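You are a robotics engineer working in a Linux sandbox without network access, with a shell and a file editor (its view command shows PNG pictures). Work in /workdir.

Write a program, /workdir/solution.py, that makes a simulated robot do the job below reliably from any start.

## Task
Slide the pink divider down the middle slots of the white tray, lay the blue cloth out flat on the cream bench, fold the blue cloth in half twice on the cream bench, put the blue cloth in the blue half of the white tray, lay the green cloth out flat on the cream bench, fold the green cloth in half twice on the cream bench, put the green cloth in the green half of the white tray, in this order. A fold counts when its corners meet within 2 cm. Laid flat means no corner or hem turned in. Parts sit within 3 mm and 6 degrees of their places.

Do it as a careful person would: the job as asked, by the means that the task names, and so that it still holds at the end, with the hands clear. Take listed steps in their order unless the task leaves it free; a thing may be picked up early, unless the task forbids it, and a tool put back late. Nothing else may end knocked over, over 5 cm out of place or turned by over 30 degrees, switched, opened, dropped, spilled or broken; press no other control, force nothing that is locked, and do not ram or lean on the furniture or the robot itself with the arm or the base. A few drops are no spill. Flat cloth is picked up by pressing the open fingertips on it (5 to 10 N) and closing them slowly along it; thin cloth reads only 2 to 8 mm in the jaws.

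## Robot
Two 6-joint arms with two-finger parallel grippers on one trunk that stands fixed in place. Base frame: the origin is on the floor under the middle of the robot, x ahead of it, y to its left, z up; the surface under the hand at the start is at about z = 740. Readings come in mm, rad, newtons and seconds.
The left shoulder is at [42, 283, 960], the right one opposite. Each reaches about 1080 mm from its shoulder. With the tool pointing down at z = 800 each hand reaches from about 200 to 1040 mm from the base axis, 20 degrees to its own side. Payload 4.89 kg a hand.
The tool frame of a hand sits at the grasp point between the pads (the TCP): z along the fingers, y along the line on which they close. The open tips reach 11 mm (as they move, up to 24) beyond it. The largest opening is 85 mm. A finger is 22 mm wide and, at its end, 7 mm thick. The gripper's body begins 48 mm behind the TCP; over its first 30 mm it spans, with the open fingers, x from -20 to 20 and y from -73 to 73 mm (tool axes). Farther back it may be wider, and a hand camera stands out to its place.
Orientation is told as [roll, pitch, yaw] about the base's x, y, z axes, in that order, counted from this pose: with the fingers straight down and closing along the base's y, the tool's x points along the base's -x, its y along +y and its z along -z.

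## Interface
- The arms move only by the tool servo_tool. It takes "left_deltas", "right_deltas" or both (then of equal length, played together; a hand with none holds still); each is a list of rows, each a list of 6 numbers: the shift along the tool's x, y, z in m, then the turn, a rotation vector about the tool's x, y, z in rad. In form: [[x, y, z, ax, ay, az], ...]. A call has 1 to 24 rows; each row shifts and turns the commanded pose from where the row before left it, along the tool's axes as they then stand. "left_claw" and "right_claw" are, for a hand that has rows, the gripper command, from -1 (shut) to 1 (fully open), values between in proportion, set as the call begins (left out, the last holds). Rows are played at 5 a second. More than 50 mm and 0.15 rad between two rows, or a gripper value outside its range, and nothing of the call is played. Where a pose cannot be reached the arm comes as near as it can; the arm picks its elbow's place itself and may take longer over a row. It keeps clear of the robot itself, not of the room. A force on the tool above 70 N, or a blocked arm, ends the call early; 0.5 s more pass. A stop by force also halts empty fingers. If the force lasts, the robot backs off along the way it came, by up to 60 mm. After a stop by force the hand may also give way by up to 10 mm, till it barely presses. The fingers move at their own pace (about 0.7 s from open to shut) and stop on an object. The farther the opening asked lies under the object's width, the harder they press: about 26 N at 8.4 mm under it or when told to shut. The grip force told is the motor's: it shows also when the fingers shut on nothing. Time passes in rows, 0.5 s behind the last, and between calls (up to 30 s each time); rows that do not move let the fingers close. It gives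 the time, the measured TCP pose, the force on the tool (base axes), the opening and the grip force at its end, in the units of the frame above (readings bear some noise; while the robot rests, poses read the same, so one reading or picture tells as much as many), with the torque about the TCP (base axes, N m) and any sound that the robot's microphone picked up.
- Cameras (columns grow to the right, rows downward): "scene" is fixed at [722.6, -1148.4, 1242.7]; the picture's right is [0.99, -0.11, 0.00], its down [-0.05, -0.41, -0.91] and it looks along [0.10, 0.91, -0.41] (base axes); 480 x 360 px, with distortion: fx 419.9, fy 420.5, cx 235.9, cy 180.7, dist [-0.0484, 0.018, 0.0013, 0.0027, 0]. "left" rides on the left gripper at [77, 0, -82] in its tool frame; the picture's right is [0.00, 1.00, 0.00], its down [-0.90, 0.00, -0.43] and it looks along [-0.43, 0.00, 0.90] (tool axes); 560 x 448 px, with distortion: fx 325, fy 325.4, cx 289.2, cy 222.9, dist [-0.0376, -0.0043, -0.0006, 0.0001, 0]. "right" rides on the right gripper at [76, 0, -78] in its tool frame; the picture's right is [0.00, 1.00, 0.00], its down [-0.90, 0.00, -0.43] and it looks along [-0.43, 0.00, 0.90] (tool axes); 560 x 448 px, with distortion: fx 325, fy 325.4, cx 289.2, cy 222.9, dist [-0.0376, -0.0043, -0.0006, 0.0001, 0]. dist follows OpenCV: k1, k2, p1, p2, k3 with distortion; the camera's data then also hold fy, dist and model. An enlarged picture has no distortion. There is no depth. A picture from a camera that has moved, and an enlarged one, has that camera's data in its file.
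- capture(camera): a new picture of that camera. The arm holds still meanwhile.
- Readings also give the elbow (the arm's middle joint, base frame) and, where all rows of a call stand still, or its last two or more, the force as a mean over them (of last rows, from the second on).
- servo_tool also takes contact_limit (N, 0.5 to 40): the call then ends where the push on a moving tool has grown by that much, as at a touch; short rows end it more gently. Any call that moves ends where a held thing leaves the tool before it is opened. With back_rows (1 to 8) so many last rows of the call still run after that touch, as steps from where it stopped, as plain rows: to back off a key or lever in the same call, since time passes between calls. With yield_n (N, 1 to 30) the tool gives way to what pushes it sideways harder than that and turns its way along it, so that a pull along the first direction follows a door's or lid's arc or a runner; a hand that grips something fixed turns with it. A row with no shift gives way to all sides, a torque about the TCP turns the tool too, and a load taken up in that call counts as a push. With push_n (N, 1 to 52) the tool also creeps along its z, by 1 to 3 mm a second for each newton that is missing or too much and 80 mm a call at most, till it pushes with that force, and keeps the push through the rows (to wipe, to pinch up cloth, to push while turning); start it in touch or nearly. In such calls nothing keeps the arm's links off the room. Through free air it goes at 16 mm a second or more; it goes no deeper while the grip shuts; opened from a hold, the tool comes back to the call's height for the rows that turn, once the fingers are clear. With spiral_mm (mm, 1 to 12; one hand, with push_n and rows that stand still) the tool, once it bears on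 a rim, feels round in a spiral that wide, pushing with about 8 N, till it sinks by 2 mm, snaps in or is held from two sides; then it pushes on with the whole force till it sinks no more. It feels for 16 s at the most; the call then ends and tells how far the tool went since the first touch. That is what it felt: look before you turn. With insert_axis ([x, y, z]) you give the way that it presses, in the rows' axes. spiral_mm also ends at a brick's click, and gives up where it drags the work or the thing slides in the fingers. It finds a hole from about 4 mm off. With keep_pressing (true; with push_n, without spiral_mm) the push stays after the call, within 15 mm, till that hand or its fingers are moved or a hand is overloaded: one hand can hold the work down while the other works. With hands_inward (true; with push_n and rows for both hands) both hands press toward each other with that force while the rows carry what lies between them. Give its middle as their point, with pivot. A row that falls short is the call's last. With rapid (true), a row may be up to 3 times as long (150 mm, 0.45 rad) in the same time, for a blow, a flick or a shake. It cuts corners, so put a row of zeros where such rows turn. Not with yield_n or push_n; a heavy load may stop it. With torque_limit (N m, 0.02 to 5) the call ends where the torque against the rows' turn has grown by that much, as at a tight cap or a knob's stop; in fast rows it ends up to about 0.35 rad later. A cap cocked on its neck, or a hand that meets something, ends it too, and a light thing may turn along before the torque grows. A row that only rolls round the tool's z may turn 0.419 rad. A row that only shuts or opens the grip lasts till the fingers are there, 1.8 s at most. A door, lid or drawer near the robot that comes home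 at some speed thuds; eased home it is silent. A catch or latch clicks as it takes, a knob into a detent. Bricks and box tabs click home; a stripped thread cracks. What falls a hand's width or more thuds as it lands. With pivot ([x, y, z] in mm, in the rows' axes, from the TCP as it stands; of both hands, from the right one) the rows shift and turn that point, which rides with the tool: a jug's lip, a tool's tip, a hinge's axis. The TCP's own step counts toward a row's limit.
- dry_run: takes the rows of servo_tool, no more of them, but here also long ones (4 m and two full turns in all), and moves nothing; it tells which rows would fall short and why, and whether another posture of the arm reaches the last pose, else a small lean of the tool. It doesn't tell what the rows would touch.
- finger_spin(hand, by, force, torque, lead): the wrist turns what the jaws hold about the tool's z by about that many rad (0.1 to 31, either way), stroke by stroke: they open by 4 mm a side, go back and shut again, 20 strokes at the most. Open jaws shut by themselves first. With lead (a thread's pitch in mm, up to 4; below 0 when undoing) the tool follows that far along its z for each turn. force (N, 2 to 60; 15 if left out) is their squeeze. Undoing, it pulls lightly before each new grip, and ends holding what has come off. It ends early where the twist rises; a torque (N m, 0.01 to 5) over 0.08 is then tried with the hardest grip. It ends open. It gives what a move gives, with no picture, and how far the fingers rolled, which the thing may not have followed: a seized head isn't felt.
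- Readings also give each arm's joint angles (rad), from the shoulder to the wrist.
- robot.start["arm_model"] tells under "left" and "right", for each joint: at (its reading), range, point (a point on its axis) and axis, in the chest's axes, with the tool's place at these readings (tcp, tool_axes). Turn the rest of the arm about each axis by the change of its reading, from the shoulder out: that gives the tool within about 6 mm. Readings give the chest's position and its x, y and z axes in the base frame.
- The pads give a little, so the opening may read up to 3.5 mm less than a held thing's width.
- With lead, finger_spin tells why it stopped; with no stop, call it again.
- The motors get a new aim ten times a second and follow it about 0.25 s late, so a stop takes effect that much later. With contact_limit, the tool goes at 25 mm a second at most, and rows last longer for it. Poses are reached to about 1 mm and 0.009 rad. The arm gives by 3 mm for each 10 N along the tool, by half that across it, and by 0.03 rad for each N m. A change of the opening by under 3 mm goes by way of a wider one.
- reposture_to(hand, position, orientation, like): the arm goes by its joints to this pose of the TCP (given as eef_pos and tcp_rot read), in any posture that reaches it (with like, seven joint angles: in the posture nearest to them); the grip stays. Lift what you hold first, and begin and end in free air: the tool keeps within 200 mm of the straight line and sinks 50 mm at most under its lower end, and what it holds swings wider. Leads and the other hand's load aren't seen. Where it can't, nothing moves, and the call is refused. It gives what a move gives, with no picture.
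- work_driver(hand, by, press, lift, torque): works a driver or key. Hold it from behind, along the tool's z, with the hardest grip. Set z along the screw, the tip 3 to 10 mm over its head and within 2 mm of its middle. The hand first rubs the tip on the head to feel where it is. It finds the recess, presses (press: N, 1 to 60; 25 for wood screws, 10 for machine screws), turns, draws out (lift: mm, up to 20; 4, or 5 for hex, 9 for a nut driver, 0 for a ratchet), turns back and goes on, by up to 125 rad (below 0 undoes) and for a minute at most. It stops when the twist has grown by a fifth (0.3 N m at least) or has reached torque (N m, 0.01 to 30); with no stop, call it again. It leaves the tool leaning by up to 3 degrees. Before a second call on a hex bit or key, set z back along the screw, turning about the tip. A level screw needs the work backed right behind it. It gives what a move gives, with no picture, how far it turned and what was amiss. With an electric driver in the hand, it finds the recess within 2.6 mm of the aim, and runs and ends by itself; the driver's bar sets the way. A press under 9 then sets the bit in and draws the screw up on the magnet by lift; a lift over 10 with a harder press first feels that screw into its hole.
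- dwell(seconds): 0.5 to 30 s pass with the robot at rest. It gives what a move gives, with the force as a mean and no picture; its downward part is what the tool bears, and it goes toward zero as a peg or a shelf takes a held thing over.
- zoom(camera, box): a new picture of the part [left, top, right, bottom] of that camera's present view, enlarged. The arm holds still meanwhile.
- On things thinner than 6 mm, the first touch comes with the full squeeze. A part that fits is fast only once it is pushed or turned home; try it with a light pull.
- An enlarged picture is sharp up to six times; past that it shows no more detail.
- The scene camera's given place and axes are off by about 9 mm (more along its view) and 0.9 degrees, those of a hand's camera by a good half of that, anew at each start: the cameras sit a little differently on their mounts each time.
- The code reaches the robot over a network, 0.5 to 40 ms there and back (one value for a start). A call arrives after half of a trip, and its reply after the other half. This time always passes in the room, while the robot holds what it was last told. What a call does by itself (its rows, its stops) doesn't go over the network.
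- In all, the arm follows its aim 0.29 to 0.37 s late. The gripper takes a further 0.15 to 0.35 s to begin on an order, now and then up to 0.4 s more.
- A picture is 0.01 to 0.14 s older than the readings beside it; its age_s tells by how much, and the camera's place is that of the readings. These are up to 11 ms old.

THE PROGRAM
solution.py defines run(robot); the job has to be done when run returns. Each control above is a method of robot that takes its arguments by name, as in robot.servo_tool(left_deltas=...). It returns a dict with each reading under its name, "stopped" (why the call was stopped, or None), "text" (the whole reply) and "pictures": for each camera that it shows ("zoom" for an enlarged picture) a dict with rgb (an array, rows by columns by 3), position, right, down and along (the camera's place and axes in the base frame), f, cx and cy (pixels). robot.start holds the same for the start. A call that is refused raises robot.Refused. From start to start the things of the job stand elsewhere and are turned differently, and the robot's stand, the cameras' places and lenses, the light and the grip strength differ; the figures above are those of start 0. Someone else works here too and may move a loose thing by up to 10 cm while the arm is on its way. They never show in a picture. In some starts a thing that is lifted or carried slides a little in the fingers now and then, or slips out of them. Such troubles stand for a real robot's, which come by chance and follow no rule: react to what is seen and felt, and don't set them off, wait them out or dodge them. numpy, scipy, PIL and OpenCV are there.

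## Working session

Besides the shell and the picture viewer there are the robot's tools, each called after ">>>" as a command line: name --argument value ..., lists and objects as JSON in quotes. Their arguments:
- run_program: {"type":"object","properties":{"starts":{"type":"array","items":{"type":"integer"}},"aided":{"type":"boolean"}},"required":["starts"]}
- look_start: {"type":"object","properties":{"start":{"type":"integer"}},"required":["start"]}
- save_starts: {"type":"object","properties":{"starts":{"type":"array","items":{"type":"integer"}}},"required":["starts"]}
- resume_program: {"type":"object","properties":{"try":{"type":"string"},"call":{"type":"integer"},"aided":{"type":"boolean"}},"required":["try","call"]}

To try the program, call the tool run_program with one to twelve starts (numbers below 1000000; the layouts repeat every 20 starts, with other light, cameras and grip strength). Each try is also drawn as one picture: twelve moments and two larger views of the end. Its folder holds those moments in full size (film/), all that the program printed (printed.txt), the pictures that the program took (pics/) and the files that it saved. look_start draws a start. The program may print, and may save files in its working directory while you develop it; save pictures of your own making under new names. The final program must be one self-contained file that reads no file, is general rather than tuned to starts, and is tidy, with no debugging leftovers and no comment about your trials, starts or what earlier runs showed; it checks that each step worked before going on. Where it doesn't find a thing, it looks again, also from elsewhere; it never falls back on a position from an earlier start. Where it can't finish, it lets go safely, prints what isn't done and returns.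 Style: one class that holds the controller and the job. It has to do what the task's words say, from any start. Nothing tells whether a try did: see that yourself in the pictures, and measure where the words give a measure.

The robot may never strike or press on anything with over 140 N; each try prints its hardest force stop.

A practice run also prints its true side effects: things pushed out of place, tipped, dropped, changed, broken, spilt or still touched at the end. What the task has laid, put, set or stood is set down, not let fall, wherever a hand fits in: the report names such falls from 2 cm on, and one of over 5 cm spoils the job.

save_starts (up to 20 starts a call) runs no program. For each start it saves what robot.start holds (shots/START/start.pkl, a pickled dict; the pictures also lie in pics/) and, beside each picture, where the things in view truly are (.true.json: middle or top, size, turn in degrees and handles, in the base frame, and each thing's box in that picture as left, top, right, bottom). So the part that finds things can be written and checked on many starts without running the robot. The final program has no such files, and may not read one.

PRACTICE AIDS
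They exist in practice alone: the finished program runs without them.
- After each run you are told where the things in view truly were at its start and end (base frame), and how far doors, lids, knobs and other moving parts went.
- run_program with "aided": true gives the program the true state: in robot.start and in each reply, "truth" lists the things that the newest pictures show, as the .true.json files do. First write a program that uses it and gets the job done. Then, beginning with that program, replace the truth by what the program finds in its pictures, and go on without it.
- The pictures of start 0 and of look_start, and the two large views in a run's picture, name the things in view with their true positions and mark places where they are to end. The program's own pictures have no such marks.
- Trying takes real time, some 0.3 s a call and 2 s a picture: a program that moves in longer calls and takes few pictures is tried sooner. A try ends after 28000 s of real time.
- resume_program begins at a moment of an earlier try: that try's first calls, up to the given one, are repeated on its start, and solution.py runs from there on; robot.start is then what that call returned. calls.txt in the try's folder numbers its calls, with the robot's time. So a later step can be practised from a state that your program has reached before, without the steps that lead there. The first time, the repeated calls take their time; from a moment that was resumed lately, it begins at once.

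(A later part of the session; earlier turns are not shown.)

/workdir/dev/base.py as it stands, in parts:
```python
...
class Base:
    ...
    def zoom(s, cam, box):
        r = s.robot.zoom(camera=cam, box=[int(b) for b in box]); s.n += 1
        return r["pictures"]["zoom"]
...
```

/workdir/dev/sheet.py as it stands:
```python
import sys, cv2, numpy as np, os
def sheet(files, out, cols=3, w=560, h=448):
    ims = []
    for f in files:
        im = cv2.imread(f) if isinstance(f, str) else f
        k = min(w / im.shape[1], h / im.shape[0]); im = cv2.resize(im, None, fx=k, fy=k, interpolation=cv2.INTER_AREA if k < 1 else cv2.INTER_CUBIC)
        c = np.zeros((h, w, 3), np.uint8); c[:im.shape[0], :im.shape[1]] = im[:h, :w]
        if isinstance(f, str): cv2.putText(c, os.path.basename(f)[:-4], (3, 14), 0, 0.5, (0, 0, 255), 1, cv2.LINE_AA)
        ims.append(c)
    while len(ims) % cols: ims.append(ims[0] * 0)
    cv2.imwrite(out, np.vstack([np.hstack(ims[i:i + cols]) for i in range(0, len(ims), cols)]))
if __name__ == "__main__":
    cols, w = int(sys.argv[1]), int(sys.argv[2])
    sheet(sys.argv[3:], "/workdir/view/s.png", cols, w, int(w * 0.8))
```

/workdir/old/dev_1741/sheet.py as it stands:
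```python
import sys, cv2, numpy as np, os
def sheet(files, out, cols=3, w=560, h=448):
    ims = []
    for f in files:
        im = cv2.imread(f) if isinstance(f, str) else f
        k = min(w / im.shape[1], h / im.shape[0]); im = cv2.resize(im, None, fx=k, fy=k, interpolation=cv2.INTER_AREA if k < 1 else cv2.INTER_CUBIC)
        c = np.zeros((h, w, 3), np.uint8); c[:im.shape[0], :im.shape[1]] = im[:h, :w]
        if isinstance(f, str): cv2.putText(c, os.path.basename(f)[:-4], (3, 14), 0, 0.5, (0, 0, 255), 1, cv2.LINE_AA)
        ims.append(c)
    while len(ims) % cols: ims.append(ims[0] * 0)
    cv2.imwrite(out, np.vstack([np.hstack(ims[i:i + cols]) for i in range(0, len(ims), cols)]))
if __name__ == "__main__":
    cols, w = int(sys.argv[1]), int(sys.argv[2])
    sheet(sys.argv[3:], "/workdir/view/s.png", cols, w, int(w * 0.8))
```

View /workdir/view/s.png

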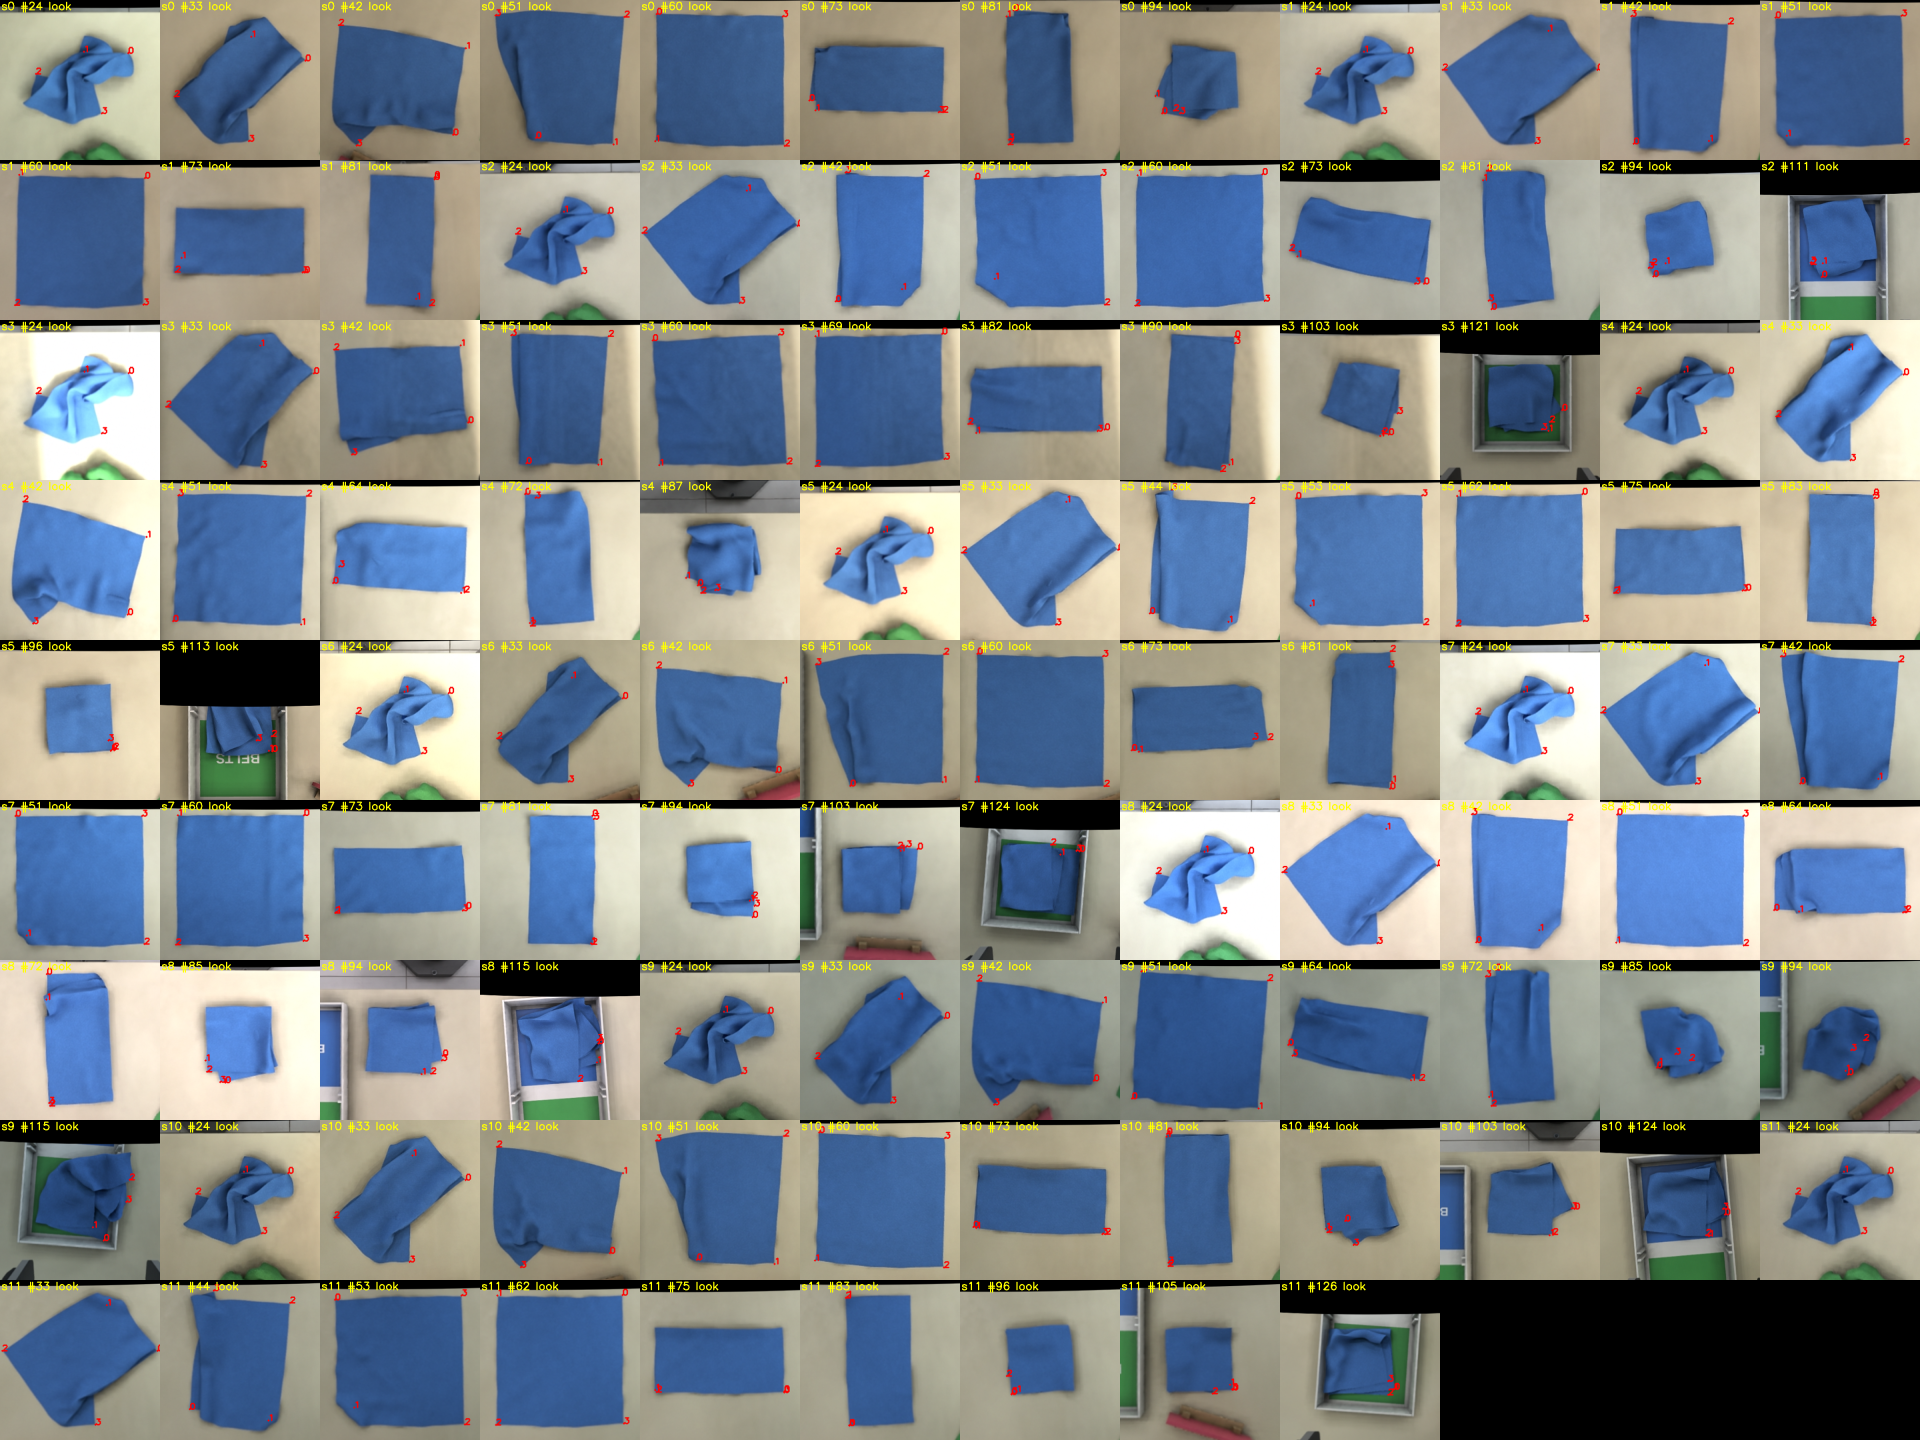

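```bash
cd /workdir; python3 - <<'E'
import sys, glob; sys.path.insert(0, 'dev')
from sheet import sheet
fs = []
for k in range(12):
    z = sorted(glob.glob(f"runs/031_start{k}/pics/*zoom.png")); fs += z[:2]
sheet(fs, "view/s.png", 6, 320, 256)
E
for k in 0 2 4 8 5 7; do grep -A1 -E "pinched|hung|laid" runs/031_start$k/log.txt | grep -v "^--" | head -10 | cut -c1-170; done
```

```text
[66 132s w289] pinched 44 l:[642.2  34.1 741.1] F[-0.2  0.6  8.2] w1.8 g26.0 r:[ 638.4 -155.   741.1] F[-1.4 -0.3  7. ] w1.7 g26.1 
[67 135s w300] hung l:[712.6  32.5 884.7] F[0.3 0.1 0.1] w1.8 g25.6 r:[ 708.1 -157.2  885.9] F[ 0.2 -0.  -0.3] w1.7 g25.3 
[67 135s w300]   TRUE  [[715, -211, 787], [712, -197, 769], [718, 75, 763], [713, 64, 763]] 0.12 902.0 [ 23.  272.1  12.1 276.1]
[69 138s w316] laid l:[571.   37.  749.9] F[ 0.2  0.3 -0.4] w1.8 g25.9 r:[ 566.9 -154.6  749.5] F[ 0.2  1.  -0.4] w1.7 g25.8 
[69 138s w316]   TRUE  [[667, -208, 741], [687, -194, 741], [692, 76, 742], [692, 67, 741]] 0.5 762.0 [ 24.4 270.    9.1 276.1]
[87 174s w415] pinched 60 l:[623.1  12.9 742.3] F[-0.8 -2.2  6.4] w5.8 g4.9 r:[620.  -81.8 742.5] F[-1.7  2.2  8.7] w7.1 g11.8 
[88 178s w434] hung l:[691.   11.3 883.7] F[ 0.3  0.2 -0.2] w3.0 g26.4 r:[690.1 -86.3 884.9] F[ 0.1 -0.   0.2] w7.1 g11.0 
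[88 178s w434]   TRUE  [[707, -119, 764], [701, -130, 795], [705, -94, 771], [699, -84, 765]] 0.09 907.0 [33.4 43.5 13.1 35.9]
[90 180s w459] laid l:[552.8  15.2 752. ] F[-1.1  0.3 -0.5] w3.0 g25.7 r:[548.9 -80.1 750. ] F[ 0.7 -0.7 -0.3] w3.9 g4.1 
[90 180s w459]   TRUE  [[669, -119, 741], [631, -132, 742], [665, -94, 744], [670, -80, 743]] 0.28 765.0 [40.2 51.  14.9 39.1]
[66 143s w338] pinched 44 l:[637.1  40.8 741.3] F[0.8 0.2 5.9] w1.8 g31.9 r:[ 640.  -149.2  741.3] F[-1.4 -0.3  7.2] w3.6 g3.8 
[67 146s w353] hung l:[705.8  42.2 883.9] F[ 0.5 -0.  -0.2] w1.8 g31.6 r:[ 710.4 -148.3  884.1] F[0.3 0.1 0.1] w1.9 g31.6 
[67 146s w353]   TRUE  [[706, 85, 762], [720, -168, 775], [728, -204, 789], [718, 68, 762]] 0.13 900.0 [253.7  39.4 273.5  20.8]
[69 149s w373] laid l:[566.2  39.6 748.8] F[-0.6 -0.4 -0.4] w1.8 g31.6 r:[ 569.5 -150.3  749.1] F[-0.8  0.   1.7] w1.9 g31.5 
[69 149s w373]   TRUE  [[685, 87, 741], [670, -187, 744], [666, -207, 742], [688, 68, 742]] 0.47 765.0 [274.4  20.5 275.9  19.3]
[87 183s w460] pinched 44 l:[621.2  17.  742.3] F[ 0.4 -0.9  6.6] w1.5 g31.7 r:[630.  -76.9 742.4] F[-1.1  1.9  6.4] w2.7 g32.3 
[88 186s w474] hung l:[690.   24.4 883.9] F[ 0.5 -1.3 -0.2] w1.5 g31.5 r:[698.7 -72.  883.3] F[0.1 1.3 0.3] w2.7 g32.3 
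[88 186s w474]   TRUE  [[719, -98, 770], [672, -82, 770], [680, -94, 778], [729, -97, 792]] 0.15 900.0 [49.6 16.5 51.  24.2]
[90 189s w492] laid l:[551.3  11.8 748.5] F[-0.6 -1.3  0.3] w1.5 g31.7 r:[559.2 -83.2 748.8] F[-0.1  0.7  2.1] w2.7 g31.8 
[90 189s w492]   TRUE  [[656, -101, 741], [651, -70, 740], [653, -99, 741], [653, -107, 756]] 0.22 770.0 [31.4 29.1 17.  16.4]
[57 115s w264] pinched 44 l:[644.2 -19.2 741.2] F[-0.2  0.6  7.9] w1.6 g43.6 r:[ 637.5 -208.5  741.3] F[-0.9  0.1  6.9] w2.1 g43.8 
[58 118s w275] hung l:[712.  -19.3 884.5] F[ 0.3 -0.1  0.3] w1.6 g43.4 r:[ 705.5 -210.   884.6] F[ 0.8 -0.1  0. ] w2.1 g44.1 
[58 118s w275]   TRUE  [[723, -262, 782], [707, 10, 764], [702, 21, 762], [673, -242, 778]] 0.13 902.0 [273.1  12.2 265.1  54. ]
[60 121s w292] laid l:[575.5 -17.9 749.2] F[ 0.1  0.6 -1.2] w1.6 g44.0 r:[ 568.6 -206.9  747.7] F[0.2 0.5 0.4] w1.9 g44.1 
[60 121s w292]   TRUE  [[674, -263, 742], [698, 12, 741], [696, 19, 741], [641, -248, 741]] 0.49 762.0 [276.    7.3 272.6  36.3]
[78 156s w387] pinched 60 l:[616.9  23.9 741.4] F[ 0.3 -0.8  8.4] w1.9 g43.8 r:[627.1 -86.6 742. ] F[-0.6 -0.7  7. ] w12.5 g32.6 
[79 159s w404] hung l:[685.8  30.2 884.1] F[ 0.2  0.1 -0.1] w1.9 g43.8 r:[695.8 -82.4 883.8] F[ 0.5  0.1 -0.1] w12.5 g32.7 
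[79 159s w404]   TRUE  [[683, -89, 762], [697, -99, 783], [706, -76, 745], [697, -46, 750]] 0.1 903.0 [27.1 45.3 31.7 46.8]
[81 162s w423] laid l:[546.1  18.4 750.1] F[-0.5  0.4  0.2] w1.9 g44.2 r:[554.8 -92.6 749.3] F[-0.1  0.6 -0.2] w12.0 g31.2 
[81 162s w423]   TRUE  [[666, -82, 741], [652, -107, 741], [667, -75, 741], [672, -44, 741]] 0.26 771.0 [28.7 35.3 31.4 38.5]
[57 117s w283] pinched 44 l:[639.7  24.1 741.4] F[-0.   0.2  6.4] w2.0 g21.1 r:[ 636.3 -164.7  741.4] F[-0.7 -0.3  6.1] w1.9 g20.7 
[58 120s w293] hung l:[710.   22.5 884.2] F[ 0.6 -0.1  0.1] w2.0 g20.8 r:[ 705.8 -166.2  884.3] F[ 0.6 -0.1 -0.1] w1.9 g20.7 
[58 120s w293]   TRUE  [[704, -211, 767], [723, -175, 765], [717, 71, 771], [712, 64, 768]] 0.12 906.0 [ 40.8 246.1   9.1 275.1]
[60 123s w307] laid l:[567.5  27.3 749.4] F[ 0.4  0.1 -0.1] w2.0 g20.8 r:[ 563.8 -163.7  749.4] F[-0.1  0.2 -0.1] w1.9 g20.9 
[60 123s w307]   TRUE  [[678, -209, 741], [681, -156, 741], [681, 72, 742], [683, 65, 741]] 0.49 773.0 [ 53.1 228.    7.3 274. ]
[78 157s w384] pinched 44 l:[619.8  13.5 742.2] F[ 0.8 -0.6  6.6] w3.3 g20.5 r:[622.1 -82.3 742.4] F[0.6 0.  7.7] w2.0 g20.5 
[79 160s w397] hung l:[689.   16.4 882.5] F[ 0.6 -0.1  0.3] w3.3 g19.8 r:[691.2 -80.5 884. ] F[ 0.5  0.1 -0.1] w2.0 g20.9 
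[79 160s w397]   TRUE  [[689, -70, 743], [706, -85, 776], [714, -96, 764], [704, -68, 743]] 0.09 900.0 [40.  18.1 36.4 15.1]
[81 162s w416] laid l:[548.8  10.1 751. ] F[ 0.9 -0.4  0.2] w3.3 g20.4 r:[551.2 -85.7 748.5] F[ 0.7  0.7 -0.1] w2.0 g20.9 
[81 162s w416]   TRUE  [[690, -61, 741], [644, -107, 748], [670, -104, 745], [690, -75, 741]] 0.28 773.0 [65.4 26.3 35.5 14. ]
[68 136s w328] pinched 44 l:[636.2  42.9 741.2] F[-1.3  0.3  6.3] w1.9 g28.0 r:[ 641.3 -147.4  741.1] F[-0.5 -0.1  6.6] w2.0 g28.4 
[69 139s w340] hung l:[708.6  43.9 883.6] F[ 0.5 -0.1 -0.3] w1.9 g27.7 r:[ 708.9 -147.7  887.5] F[ 0.5  0.2 -0. ] w2.0 g27.9 
[69 139s w340]   TRUE  [[699, 84, 763], [718, -179, 771], [723, -189, 767], [706, 77, 764]] 0.09 904.0 [263.8  11.9 266.6   9.9]
[71 142s w357] laid l:[568.9  41.1 750.9] F[-0.8  0.2  0.3] w1.9 g28.0 r:[ 570.7 -145.9  749.4] F[ 0.   0.7 -1. ] w2.0 g27.2 
[71 142s w357]   TRUE  [[683, 91, 741], [688, -184, 747], [690, -190, 748], [685, 84, 742]] 0.5 767.0 [275.1   6.4 274.1   7.3]
[89 178s w450] pinched 44 l:[623.8  16.2 742.5] F[-1.6  0.2  8.3] w2.8 g6.7 r:[620.8 -79.6 742. ] F[-0.8 -0.1  6.6] w3.3 g27.7 
[90 181s w468] hung l:[693.6  14.9 883.2] F[0.2 0.1 0. ] w2.8 g6.3 r:[691.  -79.1 883.6] F[ 0.2  0.2 -0.1] w3.3 g27.5 
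[90 181s w468]   TRUE  [[704, 36, 761], [716, 28, 767], [716, 43, 768], [684, 32, 767]] 0.09 900.0 [15.6 15.  33.9 21.3]
[92 184s w487] laid l:[552.9  21.  752. ] F[-0.4  0.1  1.2] w2.8 g5.6 r:[550.7 -75.4 750. ] F[0.1 0.8 1.2] w3.3 g27.6 
[92 184s w487]   TRUE  [[669, 41, 741], [672, 37, 747], [670, 44, 749], [648, 33, 741]] 0.26 765.0 [ 7.8  7.5 25.9 22.5]
[66 134s w293] pinched 44 l:[637.7  28.6 741. ] F[-1.  -0.6  6.3] w1.8 g31.4 r:[ 639.  -160.4  741.3] F[-0.8 -0.1  6.3] w2.3 g32.5 
[67 138s w304] hung l:[708.6  29.3 884. ] F[ 0.4 -0.2 -0. ] w1.8 g31.5 r:[ 709.3 -161.1  884.5] F[ 0.5  0.1 -0.2] w2.3 g31.6 
[67 138s w304]   TRUE  [[709, 74, 766], [720, -196, 770], [723, -202, 763], [717, 67, 766]] 0.09 902.0 [270.3   9.7 269.1  10.6]
[69 141s w319] laid l:[565.6  29.4 748.3] F[-0.7  0.4  0.2] w1.8 g31.8 r:[ 568.4 -164.   748.1] F[0.  0.2 0.3] w2.3 g31.5 
[69 141s w319]   TRUE  [[678, 78, 741], [687, -199, 748], [689, -201, 750], [683, 70, 742]] 0.5 767.0 [277.2   3.5 271.2   9.5]
[87 180s w422] pinched 60 l:[621.7  25.  741.8] F[-0.8 -1.6  6. ] w3.0 g3.6 r:[621.2 -84.5 741.6] F[0.9 1.4 5.9] w3.6 g12.5 
[88 184s w448] hung l:[690.2  23.4 885.5] F[ 0.3 -0.1 -0.2] w3.0 g4.2 r:[688.9 -85.9 883.3] F[0.2 0.1 0. ] w3.6 g13.1 
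[88 184s w448]   TRUE  [[679, 41, 750], [709, 31, 787], [712, 42, 788], [680, 50, 771]] 0.08 905.0 [48.7 11.4 37.1 22.9]
[90 187s w472] laid l:[551.7  28.  746.5] F[ 0.3  0.  -0.6] w3.5 g5.1 r:[553.6 -85.2 749.2] F[-0.1  0.1 -0.1] w3.6 g12.4 
[90 187s w472]   TRUE  [[688, 43, 741], [653, 36, 756], [651, 41, 758], [664, 46, 741]] 0.27 761.0 [38.7  5.7 22.  24.2]
```

View /workdir/view/s.png

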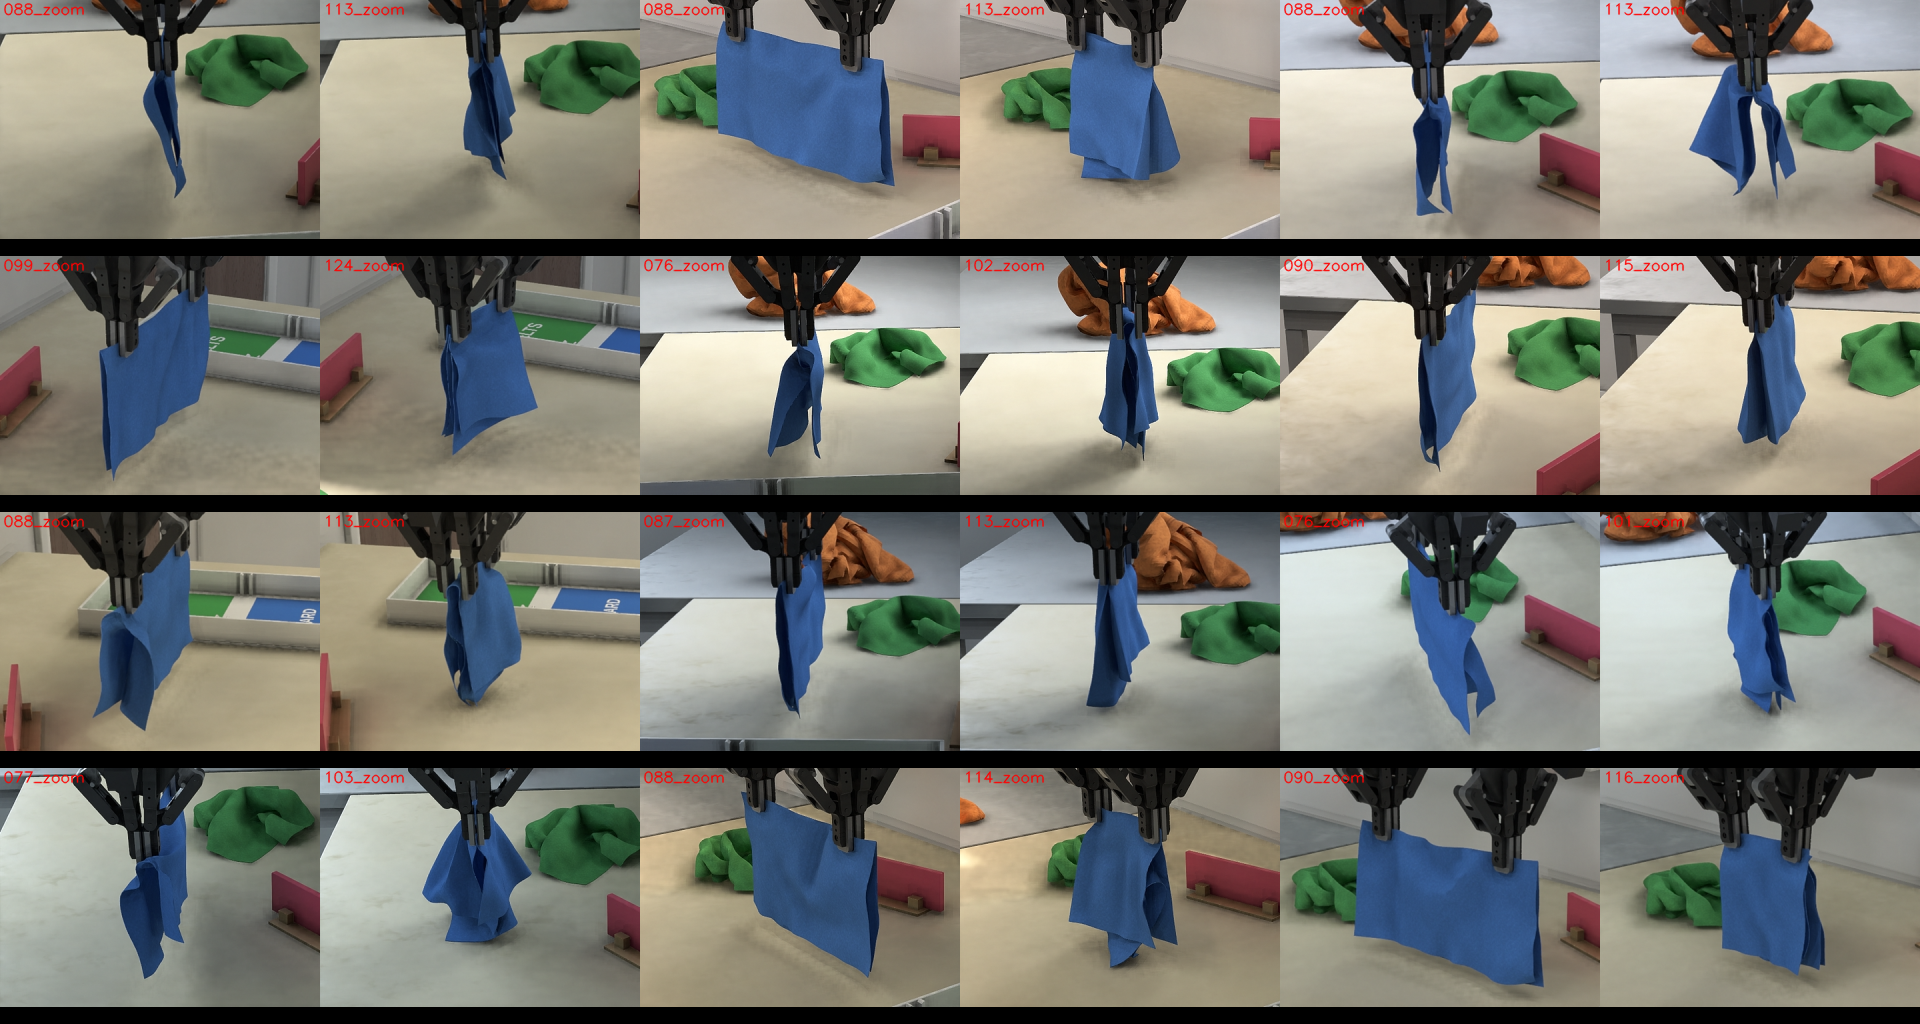

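```bash
cd /workdir; python3 - <<'E'
import sys, glob; sys.path.insert(0, 'dev')
from sheet import sheet
fs = []
for k in (2, 3, 5, 7, 10, 11):
    z = sorted(glob.glob(f"runs/031_start{k}/pics/*zoom.png")); fs += z[2:7]
sheet(fs, "view/s.png", 5, 330, 264)
E
```

```text
(no output)
```

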